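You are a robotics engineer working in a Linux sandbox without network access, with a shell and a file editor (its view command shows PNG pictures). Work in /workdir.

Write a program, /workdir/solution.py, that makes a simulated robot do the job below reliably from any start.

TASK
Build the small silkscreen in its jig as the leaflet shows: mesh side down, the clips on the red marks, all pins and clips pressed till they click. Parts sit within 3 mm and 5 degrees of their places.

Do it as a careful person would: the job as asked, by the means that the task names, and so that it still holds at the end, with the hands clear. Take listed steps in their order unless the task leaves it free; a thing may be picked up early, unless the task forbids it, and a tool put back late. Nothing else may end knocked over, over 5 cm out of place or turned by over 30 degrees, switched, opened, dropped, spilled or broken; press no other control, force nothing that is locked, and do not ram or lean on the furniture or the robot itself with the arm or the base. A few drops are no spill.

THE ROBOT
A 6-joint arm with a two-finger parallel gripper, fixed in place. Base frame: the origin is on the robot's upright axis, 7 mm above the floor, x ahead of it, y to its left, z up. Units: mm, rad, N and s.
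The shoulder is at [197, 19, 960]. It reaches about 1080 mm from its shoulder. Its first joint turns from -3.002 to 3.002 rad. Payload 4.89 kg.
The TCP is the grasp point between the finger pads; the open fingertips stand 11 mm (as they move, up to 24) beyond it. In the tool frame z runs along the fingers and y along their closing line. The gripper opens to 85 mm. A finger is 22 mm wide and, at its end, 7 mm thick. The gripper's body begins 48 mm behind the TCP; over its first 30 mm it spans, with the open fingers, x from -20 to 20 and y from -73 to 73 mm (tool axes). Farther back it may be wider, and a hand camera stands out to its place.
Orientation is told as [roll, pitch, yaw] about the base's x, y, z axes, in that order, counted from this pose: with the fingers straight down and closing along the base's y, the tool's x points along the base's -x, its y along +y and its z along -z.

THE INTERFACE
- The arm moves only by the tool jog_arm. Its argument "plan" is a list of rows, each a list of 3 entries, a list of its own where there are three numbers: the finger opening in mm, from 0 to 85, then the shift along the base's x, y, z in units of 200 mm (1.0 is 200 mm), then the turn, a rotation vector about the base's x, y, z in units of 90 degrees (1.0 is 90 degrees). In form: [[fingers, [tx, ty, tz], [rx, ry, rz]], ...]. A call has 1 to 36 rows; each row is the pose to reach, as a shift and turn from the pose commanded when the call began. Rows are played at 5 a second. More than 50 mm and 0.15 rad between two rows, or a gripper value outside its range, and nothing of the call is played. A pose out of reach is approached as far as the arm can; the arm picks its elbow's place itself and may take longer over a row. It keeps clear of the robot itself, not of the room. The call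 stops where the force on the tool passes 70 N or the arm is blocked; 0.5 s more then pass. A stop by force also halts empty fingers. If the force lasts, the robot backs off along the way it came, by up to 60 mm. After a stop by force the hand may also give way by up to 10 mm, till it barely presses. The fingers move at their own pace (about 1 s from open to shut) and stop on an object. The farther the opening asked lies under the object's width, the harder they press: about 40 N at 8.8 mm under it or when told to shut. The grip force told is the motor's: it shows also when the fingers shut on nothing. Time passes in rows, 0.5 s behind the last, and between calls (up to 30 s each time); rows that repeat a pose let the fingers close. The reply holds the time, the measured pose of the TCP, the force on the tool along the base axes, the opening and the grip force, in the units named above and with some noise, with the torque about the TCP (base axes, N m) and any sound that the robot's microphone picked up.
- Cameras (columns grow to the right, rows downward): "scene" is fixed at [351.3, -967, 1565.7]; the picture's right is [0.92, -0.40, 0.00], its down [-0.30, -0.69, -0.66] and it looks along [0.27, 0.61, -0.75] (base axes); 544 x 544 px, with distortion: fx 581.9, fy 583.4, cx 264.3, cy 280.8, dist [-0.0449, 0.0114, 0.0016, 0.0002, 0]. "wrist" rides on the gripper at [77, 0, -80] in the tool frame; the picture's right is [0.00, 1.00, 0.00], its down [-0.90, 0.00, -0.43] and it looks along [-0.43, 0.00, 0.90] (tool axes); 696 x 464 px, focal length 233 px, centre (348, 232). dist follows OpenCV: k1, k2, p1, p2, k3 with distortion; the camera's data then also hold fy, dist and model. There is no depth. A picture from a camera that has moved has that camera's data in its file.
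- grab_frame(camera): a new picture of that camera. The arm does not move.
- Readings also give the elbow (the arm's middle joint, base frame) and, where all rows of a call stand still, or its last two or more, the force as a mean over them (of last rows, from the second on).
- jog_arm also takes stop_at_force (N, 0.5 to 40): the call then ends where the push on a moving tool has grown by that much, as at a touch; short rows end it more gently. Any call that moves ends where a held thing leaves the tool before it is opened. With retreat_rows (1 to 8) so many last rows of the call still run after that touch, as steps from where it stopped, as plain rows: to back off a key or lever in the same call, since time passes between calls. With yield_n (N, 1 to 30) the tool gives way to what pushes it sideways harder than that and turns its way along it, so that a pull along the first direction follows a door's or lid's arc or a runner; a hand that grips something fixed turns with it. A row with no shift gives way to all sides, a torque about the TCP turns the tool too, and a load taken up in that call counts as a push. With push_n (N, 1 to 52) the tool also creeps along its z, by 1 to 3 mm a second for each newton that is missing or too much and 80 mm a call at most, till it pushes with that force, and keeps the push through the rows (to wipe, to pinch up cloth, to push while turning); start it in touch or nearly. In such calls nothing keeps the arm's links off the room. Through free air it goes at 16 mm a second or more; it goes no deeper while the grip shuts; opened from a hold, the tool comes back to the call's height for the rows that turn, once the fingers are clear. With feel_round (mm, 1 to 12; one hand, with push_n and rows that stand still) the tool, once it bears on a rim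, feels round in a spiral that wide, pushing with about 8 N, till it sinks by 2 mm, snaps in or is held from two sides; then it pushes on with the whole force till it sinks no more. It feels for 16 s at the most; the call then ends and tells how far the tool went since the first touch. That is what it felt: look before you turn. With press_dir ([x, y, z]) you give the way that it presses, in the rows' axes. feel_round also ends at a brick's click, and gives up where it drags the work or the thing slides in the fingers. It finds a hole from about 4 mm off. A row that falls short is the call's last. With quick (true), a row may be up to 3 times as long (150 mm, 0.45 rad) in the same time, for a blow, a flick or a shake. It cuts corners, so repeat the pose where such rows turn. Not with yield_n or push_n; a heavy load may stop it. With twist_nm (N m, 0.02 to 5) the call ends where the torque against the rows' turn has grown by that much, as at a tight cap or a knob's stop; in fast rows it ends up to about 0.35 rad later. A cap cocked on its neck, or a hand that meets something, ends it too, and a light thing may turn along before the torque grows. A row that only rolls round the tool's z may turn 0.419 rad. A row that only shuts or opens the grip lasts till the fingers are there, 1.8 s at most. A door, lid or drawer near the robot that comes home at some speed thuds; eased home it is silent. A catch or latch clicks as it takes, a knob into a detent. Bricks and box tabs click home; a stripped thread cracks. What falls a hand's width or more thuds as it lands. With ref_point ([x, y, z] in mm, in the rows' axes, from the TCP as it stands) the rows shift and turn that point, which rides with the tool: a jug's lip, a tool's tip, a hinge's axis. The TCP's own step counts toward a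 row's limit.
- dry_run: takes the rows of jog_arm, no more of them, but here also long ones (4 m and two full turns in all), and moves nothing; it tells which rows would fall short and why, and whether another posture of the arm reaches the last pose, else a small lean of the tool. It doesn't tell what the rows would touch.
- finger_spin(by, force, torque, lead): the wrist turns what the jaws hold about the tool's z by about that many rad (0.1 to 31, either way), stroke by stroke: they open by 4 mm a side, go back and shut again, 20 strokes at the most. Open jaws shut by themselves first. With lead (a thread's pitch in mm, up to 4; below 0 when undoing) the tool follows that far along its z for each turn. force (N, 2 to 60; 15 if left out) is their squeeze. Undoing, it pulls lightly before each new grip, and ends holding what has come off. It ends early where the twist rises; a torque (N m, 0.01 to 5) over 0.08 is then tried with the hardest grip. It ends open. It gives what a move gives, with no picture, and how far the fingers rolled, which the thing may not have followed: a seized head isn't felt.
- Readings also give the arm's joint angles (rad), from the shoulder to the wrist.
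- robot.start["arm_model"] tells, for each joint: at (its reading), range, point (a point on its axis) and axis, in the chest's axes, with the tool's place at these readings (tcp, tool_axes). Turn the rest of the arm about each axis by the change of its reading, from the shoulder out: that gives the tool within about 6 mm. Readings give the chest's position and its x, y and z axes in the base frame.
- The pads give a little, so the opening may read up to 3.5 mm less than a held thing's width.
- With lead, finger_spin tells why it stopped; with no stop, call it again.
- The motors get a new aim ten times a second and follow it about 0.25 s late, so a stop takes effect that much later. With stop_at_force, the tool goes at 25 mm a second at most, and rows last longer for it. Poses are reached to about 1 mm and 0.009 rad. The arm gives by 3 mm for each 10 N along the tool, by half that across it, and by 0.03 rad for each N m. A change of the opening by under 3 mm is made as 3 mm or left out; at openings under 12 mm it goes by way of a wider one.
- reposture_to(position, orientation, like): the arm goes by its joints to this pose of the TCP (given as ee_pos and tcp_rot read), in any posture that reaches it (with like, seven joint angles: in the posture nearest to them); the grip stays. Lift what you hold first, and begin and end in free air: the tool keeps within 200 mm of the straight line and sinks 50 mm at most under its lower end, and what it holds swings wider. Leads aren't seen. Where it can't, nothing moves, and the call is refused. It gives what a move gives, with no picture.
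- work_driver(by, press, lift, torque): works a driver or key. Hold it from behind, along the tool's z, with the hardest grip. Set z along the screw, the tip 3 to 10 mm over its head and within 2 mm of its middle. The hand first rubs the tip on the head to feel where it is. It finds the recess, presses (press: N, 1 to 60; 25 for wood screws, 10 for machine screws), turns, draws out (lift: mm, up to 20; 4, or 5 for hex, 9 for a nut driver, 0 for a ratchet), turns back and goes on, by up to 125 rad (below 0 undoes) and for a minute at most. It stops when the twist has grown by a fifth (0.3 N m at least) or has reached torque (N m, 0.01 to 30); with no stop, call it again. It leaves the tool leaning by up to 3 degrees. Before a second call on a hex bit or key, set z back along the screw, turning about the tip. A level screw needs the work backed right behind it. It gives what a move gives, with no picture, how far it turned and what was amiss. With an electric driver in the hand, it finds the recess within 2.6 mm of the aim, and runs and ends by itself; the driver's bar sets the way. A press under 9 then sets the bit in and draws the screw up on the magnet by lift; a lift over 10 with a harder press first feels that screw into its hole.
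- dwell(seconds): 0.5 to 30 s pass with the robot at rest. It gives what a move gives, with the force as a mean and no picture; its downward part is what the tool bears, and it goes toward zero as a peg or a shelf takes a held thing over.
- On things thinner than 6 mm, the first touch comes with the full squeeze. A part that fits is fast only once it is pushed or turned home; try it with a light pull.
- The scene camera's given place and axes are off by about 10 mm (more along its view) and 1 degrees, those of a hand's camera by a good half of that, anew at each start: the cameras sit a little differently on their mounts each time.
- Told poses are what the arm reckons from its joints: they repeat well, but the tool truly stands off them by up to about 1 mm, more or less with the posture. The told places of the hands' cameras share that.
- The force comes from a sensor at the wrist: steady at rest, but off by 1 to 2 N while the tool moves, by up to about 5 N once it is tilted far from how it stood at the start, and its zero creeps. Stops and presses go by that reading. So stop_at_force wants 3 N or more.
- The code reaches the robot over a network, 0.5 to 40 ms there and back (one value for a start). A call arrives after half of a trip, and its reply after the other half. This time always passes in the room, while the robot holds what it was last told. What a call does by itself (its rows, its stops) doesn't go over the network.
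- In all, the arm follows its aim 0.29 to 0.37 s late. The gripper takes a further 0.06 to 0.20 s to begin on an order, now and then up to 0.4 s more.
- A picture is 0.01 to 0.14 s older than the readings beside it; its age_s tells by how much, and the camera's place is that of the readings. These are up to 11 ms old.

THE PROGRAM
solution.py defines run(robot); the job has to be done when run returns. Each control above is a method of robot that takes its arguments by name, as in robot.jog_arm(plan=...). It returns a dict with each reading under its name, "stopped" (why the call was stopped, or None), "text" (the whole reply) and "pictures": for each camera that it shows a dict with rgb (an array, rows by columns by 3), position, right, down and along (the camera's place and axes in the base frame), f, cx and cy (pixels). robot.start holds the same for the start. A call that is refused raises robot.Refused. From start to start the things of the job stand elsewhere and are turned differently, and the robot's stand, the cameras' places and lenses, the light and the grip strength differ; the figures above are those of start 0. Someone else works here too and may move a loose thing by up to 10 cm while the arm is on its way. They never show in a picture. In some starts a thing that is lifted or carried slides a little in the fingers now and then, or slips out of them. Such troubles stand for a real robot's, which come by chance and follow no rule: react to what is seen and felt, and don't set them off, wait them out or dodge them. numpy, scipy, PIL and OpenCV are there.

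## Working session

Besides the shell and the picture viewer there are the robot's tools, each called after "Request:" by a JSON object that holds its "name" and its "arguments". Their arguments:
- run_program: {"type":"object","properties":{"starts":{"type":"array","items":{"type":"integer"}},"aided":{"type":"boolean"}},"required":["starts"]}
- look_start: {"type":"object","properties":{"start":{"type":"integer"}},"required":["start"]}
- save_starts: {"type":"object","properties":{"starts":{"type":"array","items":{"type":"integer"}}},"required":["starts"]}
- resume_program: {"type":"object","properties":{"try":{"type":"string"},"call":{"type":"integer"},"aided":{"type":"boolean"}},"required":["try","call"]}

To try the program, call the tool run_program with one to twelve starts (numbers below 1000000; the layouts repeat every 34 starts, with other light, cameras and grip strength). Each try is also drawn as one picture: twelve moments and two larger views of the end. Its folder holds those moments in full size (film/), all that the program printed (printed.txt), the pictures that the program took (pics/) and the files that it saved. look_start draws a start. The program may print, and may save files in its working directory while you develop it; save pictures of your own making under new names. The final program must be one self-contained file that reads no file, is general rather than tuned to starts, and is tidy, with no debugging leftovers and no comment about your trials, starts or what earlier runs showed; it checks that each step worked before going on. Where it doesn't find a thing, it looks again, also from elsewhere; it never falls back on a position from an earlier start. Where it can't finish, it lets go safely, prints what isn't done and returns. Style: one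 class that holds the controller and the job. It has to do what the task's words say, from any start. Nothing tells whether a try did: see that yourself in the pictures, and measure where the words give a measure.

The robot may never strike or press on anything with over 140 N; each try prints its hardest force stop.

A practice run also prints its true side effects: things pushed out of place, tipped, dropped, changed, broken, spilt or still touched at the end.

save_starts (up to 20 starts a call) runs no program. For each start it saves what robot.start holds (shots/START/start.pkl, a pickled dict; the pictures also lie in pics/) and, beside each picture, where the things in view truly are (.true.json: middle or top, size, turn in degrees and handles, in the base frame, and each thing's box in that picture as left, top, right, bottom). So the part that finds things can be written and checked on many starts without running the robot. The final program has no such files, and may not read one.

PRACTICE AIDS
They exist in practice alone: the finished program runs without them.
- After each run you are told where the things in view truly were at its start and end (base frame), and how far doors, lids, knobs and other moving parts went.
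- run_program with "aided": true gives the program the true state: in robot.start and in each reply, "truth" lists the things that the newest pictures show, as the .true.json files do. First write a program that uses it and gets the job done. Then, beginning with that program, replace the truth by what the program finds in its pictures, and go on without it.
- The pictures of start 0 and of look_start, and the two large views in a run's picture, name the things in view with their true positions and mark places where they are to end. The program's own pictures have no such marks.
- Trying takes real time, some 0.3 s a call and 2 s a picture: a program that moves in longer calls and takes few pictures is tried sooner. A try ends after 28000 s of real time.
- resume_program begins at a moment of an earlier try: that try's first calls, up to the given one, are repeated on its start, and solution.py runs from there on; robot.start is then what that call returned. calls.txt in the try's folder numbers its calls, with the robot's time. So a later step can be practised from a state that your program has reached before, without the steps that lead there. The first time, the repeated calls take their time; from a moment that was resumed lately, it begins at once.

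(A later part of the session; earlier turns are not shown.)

```bash
cd /workdir && cat src/d_vision.py src/e_detect.py
```

```text
# ---- Pictures ----

MIX = np.array([[0.58, 1.6, 1.0], [0.58, -1.6, 1.0], [0.58, 0.0, -2.0]], np.float32)
UNMIX = np.linalg.inv(MIX)
GAMMA = 2.2


def make_view(picture, tool=None, opening=0.0, mount=np.eye(4)):
    """A picture with its camera, its colours evened out for edge finding, and where the hand leaves it free."""
    light = cv2.GaussianBlur((picture["rgb"].astype(np.float32) + 5) ** GAMMA, (0, 0), 0.6)
    smooth = cv2.GaussianBlur(picture["rgb"].astype(np.float32), (0, 0), 0.6)
    told = pose(picture["position"], np.array([picture["right"], picture["down"], picture["along"]]).T)
    view = SimpleNamespace(light=light, rgb=smooth, tones=np.sqrt(smooth + 5) @ MIX, told=told, camera=told @ mount,
                           focal=np.array([picture["f"], picture.get("fy", picture["f"])]), dist=picture.get("dist"),
                           centre=np.array([picture["cx"], picture["cy"]]), tool=tool,
                           free=np.zeros(smooth.shape[:2], np.uint8))
    view.free[3:-3, 3:-3] = 1
    if tool is not None:
        view.free[-45:] = 0
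        view.free = uncovered(view, corners_of(moved(tool, hand_boxes(opening)[:-3]), 1.0))
    return view


def uncovered(view, bodies):
    """Where a view is free and none of some bodies, each given by its corners, shows in it."""
    free = view.free.copy()
    for corners in bodies:
        cv2.fillConvexPoly(free, cv2.convexHull(np.clip(project(view, corners), -3000, 3000).astype(np.int32)), 0)
    return free


def project(view, points):
    local = apply(inverse(view.camera), points)
    flat = local[..., :2] / np.maximum(local[..., 2:], 1.0)
    if view.dist is not None:
        square = np.minimum((flat ** 2).sum(axis=-1, keepdims=True), 1.0)
        flat = flat * (1 + view.dist[0] * square + view.dist[1] * square ** 2)
    return flat * view.focal + view.centre


def sample(image, pixels):
    flat = pixels.reshape(len(pixels), -1, 2).astype(np.float32)
    values = cv2.remap(image, flat, None, cv2.INTER_LINEAR, borderMode=cv2.BORDER_REPLICATE)
    return values.reshape(pixels.shape[:-1] + image.shape[2:])


def rectify(view, image, free, frame, xs, ys):
    """The image as it lies on the x-y plane of a frame, and where on that plane it is free."""
    grid = np.dstack([*np.meshgrid(xs, ys), np.zeros((len(ys), len(xs)))])
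    pixels = project(view, apply(frame, grid))
    return sample(image, pixels), sample(free, pixels)


def spot_jig(view, middle, reach, step):
    """The best match, on the level of middle, for four green guides round a plain board."""
    xs = np.arange(-reach, reach + step, step)
    image, valid = rectify(view, np.log(view.rgb + 8), view.free, pose(middle), xs, xs)
    valid = valid.astype(np.float32)
    green, warm = (image[..., 1] - image[..., 0]) * valid, (image[..., 0] - image[..., 2]) * valid
    grid = np.dstack(np.meshgrid(*[np.arange(-140, 141, step)] * 2))

    def mean(values, mask):
        return cv2.filter2D(values, -1, (mask / mask.sum()).astype(np.float32), borderType=cv2.BORDER_CONSTANT)

    best = (-np.inf, None)
    for angle in np.radians(np.arange(0, 180, step)):
        x, y = np.moveaxis(grid @ rot(Z * angle)[:2, :2], 2, 0)
        guides = (abs(x) < 119) & (abs(y) < 94) & (abs(x) > 75) & (abs(y) > 50) & ((abs(x) > 106) | (abs(y) > 81))
        board = (abs(x) < 100) & (abs(y) < 75)
        level = mean(green, board)
        spread = np.sqrt(np.maximum(mean(green ** 2, board) - level ** 2, 0))
        weakest = np.min([mean(green, guides & (x * s > 0) & (y * t > 0)) for s, t in CORNERS], axis=0)
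        score = weakest - level - 2 * spread
        score = np.minimum(score, mean(warm, board) - mean(warm, guides)) * (mean(valid, board | guides) > 0.97)
        row, column = np.unravel_index(score.argmax(), score.shape)
        if score[row, column] > best[0]:
            place = middle + np.array([xs[column], xs[row], 0])
            faces_away = (rot(Z * angle) @ Y) @ (place - 60 * X) > 0
            best = (score[row, column], pose(place, Z * (angle if faces_away else angle - np.pi)))
    return best


def true_tones(view, patches):
    """The tones of small patches, kept linear in the light within each so that blur doesn't shift an edge."""
    light = sample(view.light, patches)
    return light * (light.mean(axis=(1, 2), keepdims=True) ** (0.5 / GAMMA - 1) * 0.5 / GAMMA) @ MIX


def trace(view, item, radius, blockers):
    """Looks within radius pixels of each visible edge sample of a thing for an edge in the picture."""
    eye = view.camera[:3, 3]
    own_eye = apply(inverse(item.pose), eye)
    if item.kind == "pin":
        edges = pin_outline(own_eye)
    else:
        edges = SHAPES[item.kind].edges
        edges = edges[(unit(own_eye - edges[:, 0]) * edges[:, 2]).sum(axis=1) > 0.3]
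        blockers = np.concatenate([blockers, bulk([item])])
    if len(edges) < 4:
        return None
    points = apply(item.pose, edges[:, 0])
    keep = (sample(view.free, project(view, points)) > 0) & ((points - eye) @ view.camera[:3, 2] > 30)
    keep[keep] = first_hit(eye, points[keep], blockers) >= 1
    if keep.sum() < 4:
        return None
    edges, points = edges[keep], points[keep]
    pixels = project(view, points)
    along = unit(project(view, points + 0.3 * edges[:, 1] @ item.pose[:3, :3].T) - pixels)
    across = along[:, ::-1] * (-1, 1)
    offsets = np.arange(-radius - 1.5, radius + 1.51, 0.5)
    spots = pixels[:, None, None] + offsets[:, None, None] * across[:, None, None] \
        + np.array([-1.2, 0, 1.2])[:, None] * along[:, None, None]
    patch = sample(view.tones, spots) if item.kind == "pin" else true_tones(view, spots)
    profile, drift = patch.mean(axis=2), np.linalg.norm(patch[:, 2:-2, 2] - patch[:, 2:-2, 0], axis=2)
    slope, offsets = np.linalg.norm(profile[:, 2:] - profile[:, :-2], axis=2), offsets[2:-2]
    before, middle, after = slope[:, :-2], slope[:, 1:-1], slope[:, 2:]
    peaks = np.where((middle >= before) & (middle >= after), middle, 0)
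    pick = np.arange(len(points)), np.argmax(np.sqrt(peaks) * np.exp(-(offsets / radius) ** 2), axis=1)
    bend = np.minimum(before[pick] - 2 * middle[pick] + after[pick], -1e-6)
    miss = offsets[pick[1]] + np.clip(0.25 * (before[pick] - after[pick]) / bend, -0.5, 0.5)
    local = apply(inverse(view.camera), points)
    pull = np.c_[across, -(across * local[:, :2]).sum(axis=1) / local[:, 2]] * view.focal[0] / local[:, 2:]
    straight = peaks[pick] ** 2 / (peaks[pick] ** 2 + drift[pick] ** 2 + 0.01)
    return SimpleNamespace(edges=edges, points=points, local=local, pull=pull, miss=miss, straight=straight,
                           strength=np.clip(peaks[pick] / 0.5 - 0.4, 0, 1))


def evidence(view, item, radius, blockers):
    """Normal equations of one view for a twist of the thing and a twist of the camera on its mount."""
    seen = trace(view, item, radius, blockers)
    if seen is None:
        return np.zeros((12, 12)), np.zeros(12)
    pull = seen.pull @ view.camera[:3, :3].T
    rows = np.c_[pull, np.cross(seen.points - item.pose[:3, 3], pull), -seen.pull, -np.cross(seen.local, seen.pull)]
    weights = seen.strength / (1 + (seen.miss / (0.3 * radius)) ** 2) / (0.35 * radius) ** 2
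    matrix, vector = rows.T @ (rows * weights[:, None]), rows.T @ (weights * seen.miss)
    wobble = np.diag(np.repeat([0.15, 0.0004], 3) ** -2.0)
    share = matrix[:, 6:] @ np.linalg.inv(matrix[6:, 6:] + wobble)
    return matrix - share @ matrix[6:], vector - share @ vector[6:]


def fit(item, views, spread, radii, blockers=NO_BOXES, axes=np.eye(3)):
    """Moves a thing onto its edges in the views. spread: how far it may be off along and about axes."""
    start, frame = item.pose, np.kron(np.eye(2), axes)
    prior = frame @ np.diag(np.asarray(spread, float) ** -2) @ frame.T
    for radius in radii:
        matrix, vector = map(sum, zip(*[evidence(view, item, radius, blockers) for view in views]))
        change = np.linalg.solve(matrix[:6, :6] + prior, vector[:6] - prior @ difference(item.pose, start))
        item.pose = nudged(item.pose, change)


def support(item, views, blockers=NO_BOXES, unseen=1.0):
    """How well a thing's visible edges, its length and both its ends alike, lie on edges in the views (0 to 1).

    unseen is what an end counts for that doesn't show.
    """
    seen = [found for found in (trace(view, item, 1.5, blockers) for view in views) if found]
    if not seen:
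        return 0.0
    edges, strength, miss, straight = (np.concatenate([getattr(found, key) for found in seen])
                                       for key in ("edges", "strength", "miss", "straight"))
    hits = strength * np.exp(-(miss / 0.9) ** 2)
    if item.kind == "pin":
        shaft = edges[:, 0, 2] < -0.1
        shares = [1.3 * (hits * straight)[part].sum() / (part.sum() + 1) for part in (shaft, ~shaft) if part.sum() > 3]
        return float(np.sqrt(shares[0] * shares[-1])) if shares else 0.0
    group = np.sign(edges[:, 0, 0]) * (abs(edges[:, 1, 0]) < 0.99)
    shares = [hits[group == value].mean() if (group == value).sum() >= 6 else unseen for value in (-1, 0, 1)]
    return float((hits.mean() + min(shares) * (len(hits) > 15)) / 2)


# ---- Finding parts ----

def resting(kind, turn):
    """A part turned by a rotation vector, standing on the ground with its middle over the origin."""
    points = SHAPES[kind].edges[:, 0] @ rot(turn).T
    low, high = points.min(axis=0), points.max(axis=0)
    return pose(np.r_[-(low + high)[:2] / 2 * (kind != "pin"), -low[2]], turn)


# A lying pin rests on its tip, balances on its head's side, or leans on something.
PIN_TILTS = (1.326, 1.6, 1.86)
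PIN_LYING, PIN_STANDING = resting("pin", PIN_TILTS[0] * Y), resting("pin", np.pi * Y)
RESTS = {kind: [resting(kind, np.pi * turn) for turn in (0 * X, X / 2, X, Y / 2)[:count]]
         for kind, count in (("panel", 1), ("long bar", 3), ("short bar", 3), ("clip", 4))}
RESTS["pin"] = [PIN_LYING, PIN_STANDING]

# Where a thing shows its colour, and its bounds of lightness, redness and yellowness against the jig's board.
COLOURS = {"jig": ([(x, y, 0) for x in (-60, -20, 20, 60) for y in (-40, 0, 40)], None, None),
           "long bar": ([(x, 0, 12) for x in range(-50, 51, 20)], (-0.3, -0.25, -1), (1, 0.2, 1)),
           "short bar": ([(x, 0, 12) for x in range(-50, 51, 20)], (-0.9, -0.05, -1), (0.15, 0.45, 1)),
           "panel": ([(x, y, 1) for x in (-40, 0, 40) for y in (-20, 20)], (-1, -0.4, 0.07), (1, 0.1, 2)),
           "clip": ([(x, y, 13.5) for x in (-10, 0, 10) for y in (-5, 5)], (-2, 0.3, -2), (1, 2, 1)),
           "pin": ([(x, y, 5.5) for x, y in 3 * np.array(CORNERS)], (-1.9, -0.27, -0.5), (-0.55, -0.05, -0.15))}


def plan_maps(views, frame, xs, ys, blockers=NO_BOXES):
    """Edge directions (as doubled angles) and log colours on a level plane, averaged over the views."""
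    edges, colours, total, height = 0.0, 0.0, 1e-6, frame[2, 3] + 4
    bodies = [np.maximum(corners, (-np.inf, -np.inf, height))
              for corners in corners_of(blockers) if corners[:, 2].max() > height]
    for view in views:
        image, valid = rectify(view, view.tones, uncovered(view, bodies) + np.float32(0.003) * view.free, frame, xs, ys)
        eye = apply(inverse(frame), view.camera[:3, 3])
        square = (xs - eye[0]) ** 2 + (ys[:, None] - eye[1]) ** 2 + eye[2] ** 2
        weight = (cv2.erode(valid, np.ones((3, 3))) * (eye[2] * 250 / square) ** 2.5).astype(np.float32)[..., None]
        right, up = cv2.Sobel(image, -1, 1, 0, scale=0.25), cv2.Sobel(image, -1, 0, 1, scale=0.25)
        xx, xy, yy = ((a * b).sum(axis=2) for a, b in ((right, right), (right, up), (up, up)))
        edges = edges + weight * np.dstack([xx - yy, 2 * xy]) / (xx + yy + 0.8)[..., None]
        colours = colours + weight * np.log(np.maximum(image @ UNMIX, 3) ** 2)
        total = total + weight
    edges = cv2.GaussianBlur(edges / (total + 0.01), (0, 0), 0.7)
    return SimpleNamespace(edges=edges, colours=colours / total, xs=xs, ys=ys)


def plan_area(views, middle, reach):
    """A patch of the bench to search in some views, with room for its maps at each height."""
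    xs, ys = (np.arange(at - half, at + half, 1.5) for at, half in zip(middle, reach))
    return SimpleNamespace(views=views, xs=xs, ys=ys, maps={})


def spot_leaflet(maps):
    """The best match for the foot of a leaflet, a long step from dark to white."""
    light, step = maps.colours.min(axis=2), maps.xs[1] - maps.xs[0]
    best = (-np.inf, None)
    for angle in range(-30, 31):
        turn = cv2.getRotationMatrix2D((light.shape[1] / 2, light.shape[0] / 2), angle, 1.0)
        level = cv2.blur(cv2.warpAffine(light, turn, light.shape[::-1], borderMode=cv2.BORDER_REPLICATE), (1, 3))
        score = cv2.blur(np.tanh(2 * (level[4:] - level[:-4])), (int(420 / step), 1), borderType=cv2.BORDER_CONSTANT)
        row, column = np.unravel_index(score.argmax(), score.shape)
        if score[row, column] > best[0]:
            x, y = cv2.invertAffineTransform(turn) @ (column, row + 2, 1) * step + (maps.xs[0], maps.ys[0])
            best = (score[row, column], pose((x, y, 0), Z * np.radians(angle)))
    return best


def stencils(kind):
    """For each way that a part can rest, the edge samples that show from above and the height where they lie."""
    if kind == "pin":
        outlines = [(PIN_LYING, pin_outline(apply(inverse(PIN_LYING), 300 * Z + X)), 7),
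                    (PIN_STANDING, np.array(ring(0, 0, 0, 3.5)), 24), (PIN_STANDING, np.array(ring(0, 0, 0, 8)), 7)]
    else:
        outlines, edges = [], SHAPES[kind].edges
        for rest in RESTS[kind]:
            heights = apply(rest, edges[:, 0])[:, 2]
            on_top = (edges[:, 2] @ rest[2, :3] > 0.9) & (heights > heights.max() - 1)
            outlines.append((rest, edges[on_top], heights.max()))
    return [SimpleNamespace(kind=kind, rest=rest, height=height, points=apply(rest, edges[:, 0]),
                            tangents=edges[:, 1] @ rest[:3, :3].T) for rest, edges, height in outlines]


def pin_shading(maps, yaw):
    """How much each cell looks like a bright shaft with a dark head lying toward yaw."""
    light, step = maps.colours.mean(axis=2), maps.xs[1] - maps.xs[0]

    def at(x, y, blur):
        shift = np.c_[np.eye(2), -(rot(Z * yaw) @ (x, y, 0))[:2] / step]
        smooth = cv2.GaussianBlur(light, (0, 0), blur / step)
        return cv2.warpAffine(smooth, shift, light.shape[::-1], borderMode=cv2.BORDER_REPLICATE)

    head, shaft = at(6, 0, 2.5), np.minimum(at(-6, 0, 1.2), at(-11, 0, 1.2))
    around = sum(np.clip(at(x, y, 1.5) - head, -0.3, 0.3) for x, y in ((6, 12), (6, -12), (16, 0)))
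    return np.clip((shaft - head) / 0.5, 0, 1) * np.clip(0.5 + around / 1.2, 0, 1)


def hues(colours):
    """Lightness, redness and yellowness from log colours."""
    return colours @ np.array([[1 / 3, 1, 0], [1 / 3, -1, 1], [1 / 3, 0, -1]])


def colour_match(kind, relative):
    """How well hues, taken against the board's, suit a kind of part (0.2 to 1)."""
    _, low, high = COLOURS[kind]
    excess = (relative - np.clip(relative, low, high)) / (0.2, 0.07, 0.09)
    return 0.2 + 0.8 * np.nan_to_num(np.exp(-(excess ** 2).sum(axis=-1)))


def candidates(maps, stencil, board):
    """Likely places (x, y, yaw) for a stencil on the maps of a plane, the best first."""
    kind, rest, points, tangents = stencil.kind, stencil.rest, stencil.points, stencil.tangents
    step, reach = maps.xs[1] - maps.xs[0], np.linalg.norm(points[:, :2], axis=1).max()
    half = int(reach / step) + 2
    padded = cv2.copyMakeBorder(maps.edges, half, half, half, half, cv2.BORDER_CONSTANT)
    period = np.pi if abs(rest[2, 2]) > 0.9 else 2 * np.pi
    best, best_yaw = np.zeros((2,) + maps.edges.shape[:2], np.float32)
    for yaw in np.linspace(0, period, int(period * reach / 3.6), endpoint=False):
        cells = np.round(points @ rot(Z * yaw).T / step).astype(int) + half
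        doubled = 2 * (np.arctan2(tangents[:, 1], tangents[:, 0]) + yaw)
        kernel = np.zeros((2 * half + 1, 2 * half + 1, 2), np.float32)
        np.add.at(kernel, (cells[:, 1], cells[:, 0]), -np.c_[np.cos(doubled), np.sin(doubled)] / len(points))
        score = cv2.matchTemplate(padded, kernel, cv2.TM_CCORR) * (pin_shading(maps, yaw) if rest is PIN_LYING else 1)
        best_yaw[score > best] = yaw
        best = np.maximum(best, score)
    found = []
    for row, column in zip(*np.nonzero((best >= cv2.dilate(best, np.ones((9, 9)))) & (best > 0.05))):
        x, y, yaw = maps.xs[column], maps.ys[row], float(best_yaw[row, column])
        cells = apply(pose(turn=Z * yaw) @ rest, COLOURS[kind][0])[:, :2] / step + (column, row)
        colour = colour_match(kind, hues(sample(maps.colours, cells)) - board).mean()
        found.append((best[row, column] * colour, x, y, yaw))
    return [entry[1:] for entry in sorted(found, reverse=True)]


def dropped(item, obstacles):
    """A level part once it has sunk onto the obstacles, tilted as they make it."""
    middle, points, height = middle_of(item), [], 1e5
    for *axes, centre, half in bulk([item]):
        grid = itertools.product(*[np.linspace(-reach, reach, int(reach / 3) + 2) for reach in half])
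        points += list(centre + np.array(list(grid)) @ axes)
    points = np.array(points)
    rise = np.maximum((1 - first_hit(middle + height * Z, points, obstacles)) * height, -100)
    rows = np.c_[(points - middle)[:, :2], np.ones(len(points))]
    slope_x, slope_y, lift = linprog(Z, -rows, -rise, bounds=[(-0.6, 0.6), (-0.6, 0.6), (None, None)]).x
    return thing(item.kind, pose(middle + lift * Z, np.arctan((slope_y, -slope_x, 0))) @ shifted(item.pose, -middle))


def unsunk(item, obstacles):
    """A part's pose, raised if its lowest point would lie a little inside an obstacle."""
    lowest = min(points_of(item), key=lambda point: point[2])
    return shifted(item.pose, 6 * max(0.0, 1 - first_hit(lowest + 6 * Z, lowest[None], obstacles)[0]) * Z)


def nearest(views, item, count):
    """The views that see a thing best."""
    middle = item.pose[None, :3, 3]

    def distance(view):
        return norm(view.camera[:3, 3] - middle) + 150 * (sample(view.free, project(view, middle))[0] == 0)

    return sorted(views, key=distance)[:count]


def tint(item, points, views, blockers):
    """The hues at points in a thing's frame; NaN if they can't be seen."""
    points, found = apply(item.pose, points), []
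    for view in views:
        pixels = project(view, points)
        seen = (sample(view.free, pixels) > 0) & (first_hit(view.camera[:3, 3], points, blockers) >= 1)
        found += list(np.log(sample(view.rgb, pixels)[seen] + 5))
    return hues(np.median(found, axis=0)) if found else np.full(3, np.nan)


def in_hole(item):
    """Whether this is a pin with its head up, as it can only stand in a hole."""
    return item.kind == "pin" and item.pose[2, 2] > 0.9


def merit(item, views, blockers, board):
    """How sure it is, by edges, by colour and by the room that other things leave, that a part is there (0 to 1)."""
    colour = tint(item, COLOURS[item.kind][0], views, blockers)
    sure = support(item, views, blockers, 0.0) * colour_match(item.kind, colour - board)
    if in_hole(item):
        return float(sure)
    gap = gaps(bulk([item]), blockers).min()
    if item.kind == "pin":
        shine = tint(item, [(0, 0, z) for z in (-7, -10, -13)], views, blockers)[0] - colour[0]
        leans_on_nothing = -0.7 < item.pose[2, 2] < -0.1 and gap > 3
        sure *= np.clip(np.nan_to_num(shine) / 0.45, 0.3, 1) * (0.7 if leans_on_nothing else 1)
    return float(sure * np.clip((gap + 6) / 3.5, 0, 1))


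def unrolled(pin, tilt):
    """A pin's pose at a tilt, with no turn about its own axis."""
    return pose(pin[:3, 3], Z * heading(pin, 2)) @ pose(turn=tilt * Y)


def tilted(pin, tilt):
    """A lying pin's pose with its head where it is, at another tilt."""
    out = pose(turn=Z * heading(pin, 2)) @ resting("pin", tilt * Y)
    ground = apply(pin, SHAPES["pin"].edges[:, 0])[:, 2].min()
    return shifted(out, (apply(pin, 5.5 * Z) - apply(out, 5.5 * Z)) * (1, 1, 0) + ground * Z)


def variants(item):
    """A part's pose and the poses that it is easily mistaken for."""
    if item.kind == "pin":
        return [tilted(item.pose, tilt) for tilt in PIN_TILTS] if abs(item.pose[2, 2]) < 0.7 else [item.pose]
    if item.kind == "panel":
        return [item.pose] + [item.pose @ pose(s * 6 * axis) for s in SIGNS for axis in (X, Y)]
    poses = [item.pose, item.pose @ pose(SHAPES[item.kind].edges[:, 0, 2].max() * Z, np.pi * X)]
    if item.askew and item.kind.endswith("bar"):
        poses += [shifted(poses[1], s * 10 * Z) for s in SIGNS]
        poses += [nudged(item.pose, np.r_[0, 0, 0, s * 0.1 * np.cross(Z, item.pose[:3, 0])]) for s in SIGNS]
    return poses


def settle(item, views, blockers, board, slack):
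    """Fits a part that lies flat or askew to the views, from each of its variants, and rates it."""
    lying = item.kind == "pin" and abs(item.pose[2, 2]) < 0.7
    tries = [thing(item.kind, start) for start in variants(item)]
    for other in tries:
        tilt = 0.15 if item.askew else 0.06 if lying else 0.01
        radii = [radius for radius in (9, 7, 5, 4, 3, 3, 2, 2, 1.5) if radius <= slack + 1 + 3 * item.askew]
        fit(other, views, (slack, slack, 4.0 if item.askew else 0.5, tilt, tilt, 0.2), radii, blockers)
        if lying:
            other.pose = unrolled(other.pose, np.arccos(other.pose[2, 2]))
        other.merit = merit(other, views, blockers, board)
    best = max(tries, key=lambda other: other.merit)
    item.pose, item.merit = best.pose, best.merit
```

```bash
cd /workdir && cat src/f_grasp.py src/k_motion.py src/l_look.py src/m_find.py
```

```text
# ---- Grasps ----

def pinches(item):
    """Where a part can be pinched: point and closing line in its frame, width, the pads' depth under it, cost."""
    if item.kind == "pin":
        up = item.pose[2, :3]
        depth = 8 * norm(up[:2]) + 5.5 * abs(up[2]) - 1.6
        all_round = [rot(Z * angle) @ X for angle in np.arange(6) * np.pi / 6]
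        lines = all_round if abs(up[2]) > 0.9 else [unit(np.cross(up, Z))]
        if up[2] < -0.9:
            return [(-8 * Z, line, 8.0, 6.0, 0.0) for line in lines]
        return [(6.5 * Z, line, 16.0, depth + up[2] - less, less / 2) for line in lines for less in (0, 2)]
    if item.kind == "clip":
        holds = [(0, X, 36.2), (14, Y, 24.0), (-14, Y, 24.0)] + [(0, Y, 24.0)] * int(item.pose[2, 2] > -0.7)
        return [(np.array([x, 0, 7.5]), line, width, depth, 5.5 - depth + abs(x) / 10) for x, line, width in holds
                for depth in (5.0, 1.0) if x * item.pose[2, 0] > -5]
    if item.kind == "panel":
        holds = [((x, s * 54.15), Y, abs(x) / 40) for s in SIGNS for x in (0, -16, 16, -32, 32)]
        holds += [((s * 79.15, y), X, 1 + abs(y) / 20) for s in SIGNS for y in (0, -16, 16)]
        return [(np.r_[spot, 16], line, 6.1, 5.0, cost) for spot, line, cost in holds]
    line, width = (Y, 22.0) if abs(item.pose[2, 1]) < 0.7 else (Z, BAR_HEIGHT)
    return [(np.array([x, 0, 10]), line, width, depth, abs(x) / 40 + (6 - depth) / 6)
            for x in (0, -14, 14, -28, 28, -42, 42) for depth in (6.0, -2.0 if item.pose[2, 2] > 0.7 else -4.0)]


def grasps(item):
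    """The ways to take a part as it lies, each with the tool's pose in the part's frame."""
    found, needs_righting = [], item.kind in SMALL and item.pose[2, 2] < 0.7
    leans = np.arange(-0.84, 0.85, 0.12) if needs_righting else (0.0, 0.2, -0.2, 0.4, -0.4, 0.6, -0.6)
    for (point, line, width, depth, cost), lean, flip in itertools.product(pinches(item), leans, SIGNS):
        line = flip * item.pose[:3, :3] @ line
        if abs(line[2]) < 0.5:
            along = rot(line * lean) @ unit(line * line[2] - Z)
            axes = np.c_[np.cross(line, along), line, along]
            sine, cosine = abs(np.sin(lean)), np.cos(lean)
            aside = np.clip(11 - (depth - 5 * cosine) / max(sine, 1e-6), 0, 6) * (lean != 0)
            inside = (depth - (11 - aside) * sine) / cosine
            spot = np.array([-np.sign(axes[2, 0]) * aside, 0, fingertip(width) - inside])
            tool = pose(apply(item.pose, point) - axes @ spot, axes)
            cost += item.kind == "pin" and axes[:, 0] @ item.pose[:3, 2] > 0
            found.append(SimpleNamespace(tool=inverse(item.pose) @ tool, width=width, exact=True, cost=cost))
    return found


def rough_grasps(item):
    """Pinches from any side that hold a part well enough to fetch it out of a tight or far spot."""
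    points, found = points_of(item), []
    middle, ground = points.mean(axis=0), points[:, 2].min()
    leans = [lean for lean in np.arange(0, 1.0, 0.14)
             if posture(tool_pose(middle + 20 * Z, 0, lean * outward(middle))).stretch < FULL_STRETCH]
    yaws = np.arange(24) * np.pi / 12
    for yaw, lean, aside, lift in itertools.product(yaws, leans[:4], range(-21, 22, 3), (1.6, 5.0)):
        tool = tool_pose(middle, yaw, lean * outward(middle))
        local = (points - middle) @ tool[:3, :3]
        between_pads = local[abs(local[:, 0] - aside) < 12, 1]
        if len(between_pads) < 10 or np.ptp(between_pads) > 50:
            continue
        width, centre = np.ptp(between_pads), (between_pads.min() + between_pads.max()) / 2
        tips = apply(tool, [(aside + s * 11, centre + t * (width / 2 + 12), fingertip(width)) for s, t in CORNERS])
        shift = np.array([aside, centre, (ground + lift - tips[:, 2].min()) / tool[2, 2]])
        local = local - shift
        margin = np.minimum(11 - abs(local[:, 0]), fingertip(width) + 1 - local[:, 2])
        left, right = ((margin > 2.5) & (s * local[:, 1] > width / 2 - 0.7) for s in SIGNS)
        if left.any() and right.any():
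            skew = np.linalg.norm(local[left, None, ::2] - local[right, ::2], axis=2).min() / width
            if skew < 0.5:
                cost = 1.0 + 4 * skew + max(0.0, 5 - min(margin[left].max(), margin[right].max())) / 2
                tool = inverse(item.pose) @ tool @ pose(shift)
                found.append(SimpleNamespace(tool=tool, width=width, exact=False, cost=cost))
    return found


def strokes(item, push):
    """Strokes of the shut fingertips that move a part along push: from behind it, or rolling it by its top."""
    points, found = points_of(item), []
    middle, top = points.mean(axis=0), points[points[:, 2] > points[:, 2].max() - 1].mean(axis=0)
    in_the_way = abs((points - middle) @ np.cross(Z, push)) < 14
    behind = (((points - middle) @ push)[in_the_way].min(initial=0) - 17) * push
    skid = 12 * abs(push @ item.pose[:3, 2]) if item.kind == "pin" else 6.0
    for turn, lean in itertools.product(range(16), (0, 0.2, 0.4, 0.55, 0.7)):
        yaw = np.arctan2(push[1], push[0]) + turn * np.pi / 8
        tool = tool_pose(middle, yaw, lean * outward(middle)) @ pose(-fingertip(0) * Z)
        if turn % 4 == 0:
            rise = points[:, 2].min() + 2 - corners_of(moved(tool, hand_boxes(6)[:2]))[..., 2].min()
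            found.append(SimpleNamespace(start=shifted(tool, behind + rise * Z), way=45 * push, drags=False, cost=0.0))
        for x, y in itertools.product((0, 6, -6), (0, 3.5, -3.5)) if item.kind in SMALL and lean < 0.3 else []:
            lead = tool[:3, :3] @ (x, y, 0)
            start, cost = shifted(tool, top - middle + lead), 3 + skid + (norm(lead) + lead @ push / 2) / 5
            found.append(SimpleNamespace(start=start, way=22 * push, drags=True, cost=cost))
    return found


def twins(kind, place):
    """The poses in which a part looks the same as at place."""
    angles = np.linspace(0, 2 * np.pi, 24 if kind == "pin" else 2, endpoint=False)
    return [place @ pose(turn=Z * angle) for angle in angles]


class Builder:
    """The controller and the job. A step that doesn't work out raises RuntimeError."""

    def __init__(self, robot):
        self.robot, self.clicks = robot, 0
        self.read(robot.start)
        self.aim, self.opening = self.tool, 85.0
        self.mount = np.eye(4)
        self.jig = self.rack = self.board = self.held = self.grip = None
        self.leaflets, self.loose, self.built, self.doubted = [], [], [], []
        self.chance = np.random.default_rng(0)
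        self.setbacks = 0

    # ---- Moving ----

    def read(self, reply):
        self.reply = reply
        self.tool = pose(reply["ee_pos"], Rotation.from_euler("xyz", reply["tcp_rot"]).as_matrix() @ DOWN)
        self.force = np.array(reply.get("mean force", reply["wrist_force"]), float)
        self.width = reply["width"]
        self.listen(reply)

    def listen(self, reply):
        self.clicks += "snap" in reply.get("text", "").partition("heard")[2]
        return reply

    def play(self, poses, **options):
        """Runs through the poses, one a row. False if the arm was stopped or fell short."""
        while poses:
            turns = np.cumsum([norm(rotvec(b @ inverse(a))) for a, b in zip([self.aim] + poses, poses[:36])])
            count = int((turns < 2.9).sum())
            twists = [difference(row, self.aim) for row in poses[:count]]
            plan = [[float(self.opening), (twist[:3] / 200).tolist(), (twist[3:] / (np.pi / 2)).tolist()]
                    for twist in twists]
            self.read(self.robot.jog_arm(plan=plan, **options))
            self.aim, poses = poses[count - 1], poses[count:]
            off = difference(self.tool, self.aim)
            short = "out of reach" in self.reply["text"] or (norm(off[:3]) > 12 + norm(self.force) and not poses)
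            if self.reply["stopped"] or short or "yield_n" in options:
                self.aim = self.tool
                return False
        return True

    def go(self, *goals, step=47.0, **options):
        """Moves straight from goal to goal and comes to rest."""
        poses = [row for a, b in zip((self.aim,) + goals, goals) for row in between(a, b, step)]
        arrived = self.play(poses + poses[-1:], **options)
        if arrived and norm(self.force) < 2.5:
            off, slack = difference(self.tool, self.aim), np.repeat([0.75, 0.0065], 3)
            self.aim = nudged(self.aim, off - np.clip(off, -slack, slack))
        return arrived

    def set_fingers(self, opening):
        self.opening = opening
        self.play([self.aim] * 2)

    def at_jig(self, x, y, z=0.0, yaw=0.0):
        return self.jig.pose @ pose((x, y, z), Z * yaw)

    def bench(self):
        return self.jig.pose[2, 3] - BOARD

    def things(self, *without):
        known = [self.jig, self.rack] + self.loose + self.built
        return [item for item in known if all(item is not other for other in without)]

    def forget(self, item):
        self.loose = [other for other in self.loose if other is not item]
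        self.built = [other for other in self.built if other is not item]

    def vacancies(self, kind):
        """The numbers of the places that still wait for a part of this kind."""
        taken = [item.slot for item in self.built if item.kind == kind]
        return [slot for slot in range(len(PLACES[kind])) if slot not in taken]

    def obstacles(self, *without):
        """Boxes for all that stands in the way, but for the things named; the last one is the bench."""
        table = moved(self.jig.pose, [box((-2000, 2000), (-340, 900), (-300, -BOARD))])
        return np.concatenate([bulk(self.things(*without)), self.leaflets, table])

    def room(self, tool, obstacles, load=True):
        """How far arm, hand and what it holds stay from the obstacles; very low if out of reach."""
        if not posture(tool).feasible:
            return -100.0
        boxes = [moved(tool, hand_boxes(max(self.opening, self.width))), arm_boxes(tool)]
        if self.held and load:
            boxes.append(moved(tool @ self.grip, SHAPES[self.held.kind].boxes))
        return gaps(np.concatenate(boxes), obstacles).min()

    def travel(self, goal, opening=None):
        """Goes to a pose in free air by the lowest way that keeps clear of everything."""
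        obstacles, start = self.obstacles(), self.aim
        obstacles[-1, 3] += 10 * Z
        self.opening = self.opening if opening is None else opening
        need = min(14.0, self.room(start, obstacles) - 1.5, self.room(goal, obstacles) - 1.5)
        front = self.at_jig(0, -130)[:3, 3]

        def raised(tool, height, inward):
            return shifted(tool, height * Z + inward * unit((front - tool[:3, 3]) * (1, 1, 0)))

        ways = [[goal]] + [[raised(start, *lift), raised(goal, *lift), goal]
                           for lift in ((25, 0), (50, 15), (90, 40), (60, 120), (140, 90))]
        halfway = tool_pose(front + 190 * Z, (lean_and_yaw(start)[1] + lean_and_yaw(goal)[1]) / 2)
        ways += [[raised(start, *lift), halfway, raised(goal, *lift), goal] for lift in ((40, 10), (90, 60))]
        best = (-np.inf, None)
        for way in ways:
            room = min(self.room(row, obstacles) for a, b in zip([start] + way, way) for row in between(a, b, 25.0))
            best = max(best, (room, way), key=lambda entry: entry[0])
            if room >= need:
                break
        if best[0] < min(need, 2.0):
            raise RuntimeError("no free way")
        if not self.go(*best[1]):
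            raise RuntimeError("stopped on the way")

    # ---- Looking ----

    def snap(self):
        picture = self.listen(self.robot.grab_frame(camera="wrist"))["pictures"]["wrist"]
        return make_view(picture, self.tool, self.width, self.mount)

    def look_at(self, point, distance, yaws, lean=np.zeros(3), slant=0.14):
        """Takes a picture of a point, leaning outward as far as the reach asks for."""
        obstacles, now = self.obstacles(), lean_and_yaw(self.aim)[1]
        stand_off = pose((slant * distance - 76, 0, 80 - distance))
        for extra in np.arange(0, 1.0, 0.14):
            tools = [tool_pose(point, yaw, lean + extra * outward(point)) @ stand_off for yaw in yaws]
            tools = [tool for tool in tools if self.room(tool, obstacles) > 15]
            if tools:
                self.travel(min(tools, key=lambda tool: abs(lean_and_yaw(tool)[1] - now)))
                return self.snap()
        return None

    def settle_on(self, place):
        """Takes a rough place for the jig, and until they are seen, usual places for rack and leaflets."""
        self.jig = thing("jig", place)
        self.rack = thing("rack", self.at_jig(*RACK_AT, -BOARD))
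        self.leaflets = [leaflet_box(self.at_jig(0, 130, -BOARD), 900)]

    def find_jig(self):
        """Spots the jig with the scene camera and pins it down with the hand's camera."""
        picture, home = self.robot.start["pictures"]["scene"], self.aim
        for swing in (0.7, -0.7, 1.3, -1.3, 0.0):
            score, place = spot_jig(make_view(picture), (BENCH_GUESS + 15) * Z, 1100, 4.0)
            if score > 0.1:
                self.settle_on(shifted(place, -5 * Z))
                view = self.look_at(self.at_jig(0, -15)[:3, 3], 290, [heading(place) + np.pi / 2])
                found = view and max((spot_jig(view, place[:3, 3] + rise * Z, 220, 2.5) for rise in (-14, 0, 14)),
                                     key=lambda entry: entry[0])
                if found and found[0] > 0.05:
                    self.jig.pose = shifted(found[1], -8 * Z)
                    fit(self.jig, [view], (8, 8, 15, 0.015, 0.015, 0.05), (9, 8, 6, 5, 4, 3, 2, 1.5))
                    if support(self.jig, [view]) > 0.45:
                        self.settle_on(pose(self.jig.pose[:3, 3], Z * heading(self.jig.pose)))
                        return view
                self.travel(home)
            aside = pose(60 * X) @ pose(turn=Z * swing) @ pose(-60 * X) @ shifted(home, 60 * Z)
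            if posture(aside).feasible:
                self.go(aside, stop_at_force=15)
            picture = self.robot.grab_frame(camera="scene")["pictures"]["scene"]
        raise RuntimeError("the jig was not found")

    def reseat(self, views, mount, place):
        """Takes a new seat of the camera on the hand, and a new place of the jig."""
        self.mount, self.jig.pose = mount, place
        for view in views:
            view.camera = view.told @ mount

    def adjust(self, views, radii, height_spread):
        """Fits the jig's place and the camera's seat together; tells how well each view then agrees."""
        spread = np.array([20, 20, height_spread, 1e-5, 1e-5, 0.1, 6, 6, 12, 0.015, 0.015, 0.015])
        start = self.jig.pose
        for radius in radii:
            matrix, vector = map(sum, zip(*[evidence(view, self.jig, radius, NO_BOXES) for view in views]))
            gone = np.r_[difference(self.jig.pose, start), difference(self.mount, np.eye(4))]
            change = np.linalg.solve(matrix + np.diag(spread ** -2), vector - gone * spread ** -2)
            self.reseat(views, self.mount @ pose(change[6:9], change[9:]), nudged(self.jig.pose, change[:6]))
        return [support(self.jig, [view]) for view in views]

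    def align(self, views):
        """Adjusts from several guesses at the camera's seat, and keeps the best outcome."""
        mount, place, tries = self.mount, self.jig.pose, []
        for offset in itertools.product((0, 6, -6), (0, 6, -6), [0]):
            self.reseat(views, shifted(mount, offset), shifted(place, views[0].told[:3, :3] @ offset))
            tries.append((sum(self.adjust(views, (14, 12, 9, 7, 5, 3, 2), 20)), self.mount, self.jig.pose))
        self.reseat(views, *max(tries, key=lambda entry: entry[0])[1:])

    def calibrate(self, first):
        """Learns the camera's seat from views of the jig all round, and the jig's height by touch."""
        views = [first]
        for turn, distance, lean in ((0.8, 200, 0.0), (2.2, 180, 0.0), (-0.8, 190, 0.3), (-2.2, 170, 0.0)):
            yaw = posture(first.tool).swing + turn
            view = self.look_at(self.at_jig(0, -10)[:3, 3], distance, [yaw], lean * self.jig.pose[:3, 0])
            if view:
                views.append(view)
                self.align(views)
        for x in (0, -55, 55):
            touch = tool_pose(self.at_jig(x, -30, fingertip(0) - PAD_GIVE)[:3, 3], lean_and_yaw(self.aim)[1])
            self.travel(shifted(touch, 30 * Z), 0.0)
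            self.set_fingers(0.0)
            touched = not self.go(shifted(touch, -20 * Z), step=4.0, stop_at_force=4)
            rise = self.tool[2, 3] - touch[2, 3]
            self.go(shifted(self.aim, 50 * Z))
            if touched and abs(rise) < 12:
                self.reseat(views, shifted(self.mount, rise * first.told[2, :3]), shifted(self.jig.pose, rise * Z))
                if min(self.adjust(views, (4, 3, 2, 1.5, 1.5), 0.01)) > 0.4:
                    self.settle_on(self.jig.pose)
                    return views
        raise RuntimeError("the jig could not be measured")

    def survey(self, spots, distance=270):
        """Pictures of the bench from above some spots, given in the jig's frame."""
        self.opening = 85.0
        yaw = heading(self.jig.pose) + np.pi / 2
        views = [self.look_at(self.at_jig(x, y, -BOARD)[:3, 3], distance, [yaw]) for x, y in spots]
        return [view for view in views if view]

    def guesses(self, kind, area, thorough):
        """Rated guesses where a part lies: the usual way on the bench, or also turned over or on other things."""
        known, blockers, found = self.obstacles(), bulk(self.things()), []
        for level, stencil in itertools.product(LEVELS, stencils(kind)) if thorough else [(0.0, stencils(kind)[0])]:
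            height = 3.5 * round((level + stencil.height) / 3.5)
            if height not in area.maps:
                area.maps[height] = plan_maps(area.views, self.at_jig(0, 0, height - BOARD), area.xs, area.ys, blockers)
            flips = (0, np.pi) if abs(stencil.rest[2, 2]) < 0.1 else (0,)
            items = (thing(kind, self.at_jig(x, y, level - BOARD, yaw + flip) @ stencil.rest)
                     for x, y, yaw in candidates(area.maps[height], stencil, self.board) for flip in flips)
            if thorough and kind not in SMALL:
                items = (dropped(item, known) for item in items)
            items = (item for item in items
                     if gaps(bulk([item])[:1], known).min() > -5 and gaps(bulk([item]), known).min() < 4)
            for item in itertools.islice(items, 24 if stencil.rest is PIN_LYING and not level else 8):
                item.askew = level > 0 or norm(item.pose[2, :3] - stencil.rest[2, :3]) > 0.03
                settle(item, nearest(area.views, item, 4), blockers, self.board, 3)
                x, y, _ = apply(inverse(self.jig.pose), item.pose[:3, 3])
                doubts = (abs(x) > 345 or y > 150) + sum(norm(item.pose[:3, 3] - spot) < 8 for spot in self.doubted)
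                item.merit *= 0.7 ** doubts
                found.append(item)
        return sorted(filter(self.is_new, found), key=lambda item: -item.merit)

    def is_new(self, item):
        """Whether a guess is none of the parts that are known already."""
        return all(norm(middle_of(item) - middle_of(other)) > 12 for other in self.things() if other.kind == item.kind)

    def find(self, views):
        """Looks in the views for the parts that are missing: first for the plain cases, then for the rest."""
        area = plan_area(views, (20, -35), (420, 260))
        for thorough, kind in itertools.product((False, True), RESTS):
            for item in self.guesses(kind, area, thorough) if self.missing(kind) else []:
                wanted = item.merit > (LIKELY if thorough else SURE)[kind] and self.missing(kind)
                if wanted and self.is_new(item) and gaps(bulk([item]), bulk(self.loose)).min() > -4:
                    self.loose.append(item)

    def missing(self, kind):
        return len(self.vacancies(kind)) > sum(item.kind == kind for item in self.loose)

    def first_look(self):
        """Measures the jig, the leaflet and the parts."""
        close = self.calibrate(self.find_jig())
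        views, ground = self.survey(SURVEY, 245), self.at_jig(0, 0, -BOARD)
        self.adjust(close + views, (2, 1.5, 1.5), 0.01)
        self.settle_on(self.jig.pose)
        self.board = tint(self.jig, COLOURS["jig"][0], views, NO_BOXES)
        score, foot = spot_leaflet(plan_maps(views, ground, np.arange(-470, 470, 1.5), np.arange(40, 290, 1.5)))
        if score > 0.5:
            next_door = [leaflet_box(self.at_jig(x, 105, -BOARD), 300) for x in (640, -760)]
            self.leaflets = [leaflet_box(ground @ foot)] + next_door
        self.find(views)
        log("found", " ".join("%s %.2f" % (item.kind[:2], item.merit) for item in self.loose), "missing", [kind for kind in PLACES if self.missing(kind)], views[0].n, views[-1].n)

    def check_jig(self):
        """Looks whether the parts that aren't fast yet still sit in the jig, and whether a pin stands in a hole."""
        fast = {"long bar": "pin", "short bar": "pin", "panel": "clip"}
        for item in self.built[::-1]:
            if item.kind in fast and len(self.vacancies(fast[item.kind])) == 4 and not self.seated(item):
                self.forget(item)
        for slot in [] if self.vacancies("long bar") or self.vacancies("short bar") else self.vacancies("pin"):
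            tries = [thing("pin", shifted(self.place_of("pin", slot), rise * Z)) for rise in (0, 6, 11, 15)]
            views = self.close_ups(tries[1])
            for pin in tries:
                pin.askew, pin.slot = True, slot
                settle(pin, views, bulk(self.things()), self.board, 2)
            pin = max(tries, key=lambda pin: pin.merit * in_hole(pin))
            log("  hole", slot, [v.n for v in views], "merit %.2f" % pin.merit, difference(pin.pose, self.place_of("pin", slot))[:5])
            if in_hole(pin) and pin.merit > SURE["pin"]:
                self.loose.append(pin)

    def look_again(self):
        """Looks the bench over anew, from other spots each time, and closely where the hand is."""
        here = apply(inverse(self.jig.pose), self.tool[:3, 3])[:2]
        spots = [here + offset for offset in ((-45, -35), (45, -35), (45, 35), (-45, 35))]
        views = self.survey(spots, 190) + self.survey(np.array(SURVEY) + self.chance.uniform(-25, 25, 2), 245)
        self.loose = []
        self.find(views)
        built = len(self.built)
        self.check_jig()
        if len(self.built) < built:
            self.find(views)
        log("found", " ".join("%s %.2f" % (item.kind[:2], item.merit) for item in self.loose), "missing", [kind for kind in PLACES if self.missing(kind)], views[0].n, views[-1].n)
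```

```bash
cd /workdir && cat dev/v1.py dev/ds.py dev/t26.py; C=2 S=1.0 python dev/v1.py 037_start152 118 119 97 98
```

```text
import sys
exec(open('/workdir/dev/lib.py').read())
run=sys.argv[1]; ims=[];lab=[]
S=float(os.environ.get('S',1)); cols=int(os.environ.get('C',2))
for a in sys.argv[2:]:
    n=int(a); r=pickle.load(open(f'/workdir/runs/{run}/v{n:03d}.pkl','rb')); v=getview(run,n)
    items=[thing(k,p) for k,p,_ in r['world']]+([thing(r['held'],r['tool']@r['grip'])] if r['held'] else [])
    if os.environ.get('N'): items=[]
    im=show(v,items,S,bulk([i for i in items]))
    if os.environ.get('K'):
        x0,y0,x1,y1=[int(int(k)*S) for k in os.environ['K'].split(',')]; im=im[y0:y1,x0:x1].copy()
    ims.append(im); lab.append(a)
mont(ims,cols,'/workdir/view/a.png',1,lab)
exec(open('/workdir/dev/lib.py').read())
from multiprocessing import Pool
import re
cv2.setNumThreads(1)
def log(*a): pass
MID={'pin':(0,0,-3.5),'clip':(0,0,7.3)}
def rec(run,n): return pickle.load(open(f'/workdir/runs/{run}/v{n:03d}.pkl','rb'))
def tlist(T):
    if not T: return []
    if isinstance(T,dict): T=T.get('things') or sum([v if isinstance(v,list) else v.get('things',[]) for v in T.values()],[])
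    return T
def blank(jig,mount):
    b=Builder.__new__(Builder); b.loose,b.built,b.held,b.doubted,b.hunches=[],[],None,[],[]; b.settle_on(jig); b.mount=mount; b.chance=np.random.default_rng(0); b.setbacks=0; return b
WORLDS=pickle.load(open('/workdir/dev/worlds.pkl','rb'))
def scene(key):
    """key: start number, or (run, first, last). Gives builder, views, true loose parts."""
    if isinstance(key,int):
        st,S=load_survey(key); b=blank(st['jig'],st['mount']); b.board=tint(b.jig,COLOURS['jig'][0],S,NO_BOXES); T=parts(key); s=key
    else:
        run,a,z=key; r=rec(run,z); b=blank(r['world'][0][1],r['mount']); S=[getview(run,n) for n in range(a,z+1)]; s=int(run.split('start')[1])
        b.board=tint(b.jig,COLOURS['jig'][0],[getview(run,n,r['mount']) for n in range(5,16)],NO_BOXES)
        for k,p,slot in r['world'][2:]:
            if slot is not None: t=thing(k,p); t.slot=slot; b.built.append(t)
        T=[]
        for n in range(z,a-1,-1):
            for t in tlist(rec(run,n)['truth']):
                c=np.array(t['centre'])
                if t['name'] in KIND and not any(k==KIND[t['name']] and norm(c-c2)<6 for k,c2,_ in T): T.append((KIND[t['name']],c,t))
        T=[(k,c,t) for k,c,t in T if not any(o.kind==k and norm(apply(o.pose,MID.get(k,(0,0,10)))-c)<5 for o in b.built)]
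    P=b.jig.pose@inverse(WORLDS[s%34][0])@WORLDS[s%34][2]
    b.leaflets=[leaflet_box(P)]+[leaflet_box(b.at_jig(x,105,-9),300) for x in (640,-760)]
    return b,S,T
def again(*nums):
    out=[]
    for num in nums:
        for f in sorted(glob.glob(f'/workdir/runs/{num}_*/log.txt')):
            out+=[(f.split('/')[-2],int(l.split()[-2]),int(l.split()[-1])) for l in open(f) if ' found ' in l and l.split()[-2].isdigit() and l.split()[-1].isdigit()]
    return out
def injig(b,p): return apply(inverse(b.jig.pose),p)
def state(run,n):
    r=rec(run,n); b=blank(r['world'][0][1],r['mount']); s=int(run.split('start')[1]); b.opening=b.width=85
    for k,p,slot in r['world'][2:]:
        t=thing(k,p); t.slot=slot; t.merit=0.5; (b.loose if slot is None else b.built).append(t)
    P=b.jig.pose@inverse(WORLDS[s%34][0])@WORLDS[s%34][2]
    b.leaflets=[leaflet_box(P)]+[leaflet_box(b.at_jig(x,105,-9),300) for x in (640,-760)]
    return b
exec(open('/workdir/dev/ds.py').read())
def job(a):
    run,n,kind,xy=a
    r=rec(run,n+1); b=blank(r['world'][0][1],r['mount']); b.board=tint(b.jig,COLOURS['jig'][0],[getview(run,k) for k in range(5,16)],NO_BOXES)
    for k,p,slot in r['world'][2:]:
        t=thing(k,p); t.slot=slot; (b.loose if slot is None else b.built).append(t)
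    it=min((i for i in b.loose if i.kind==kind),key=lambda i:norm(apply(inverse(b.jig.pose),i.pose[:3,3])[:2]-xy))
    V=[getview(run,n),getview(run,n+1)]
    for v in V: v.n=0
    b.close_ups=lambda item:V; out=[]; t=time.time()
    globals()['true']=lambda *a:''; globals()['log']=lambda *x: out.append(' '.join(str(y) for y in x if isinstance(y,str)))
    if os.environ.get("F"): SURE[kind]=0.9; b.setbacks=5
    try: b.inspect(it)
    except RuntimeError as e: out.append(str(e))
    return f'{a} {out} {time.time()-t:.0f}s'
with Pool(2) as p: print('\n'.join(p.map(job,eval(sys.argv[1]))))
```

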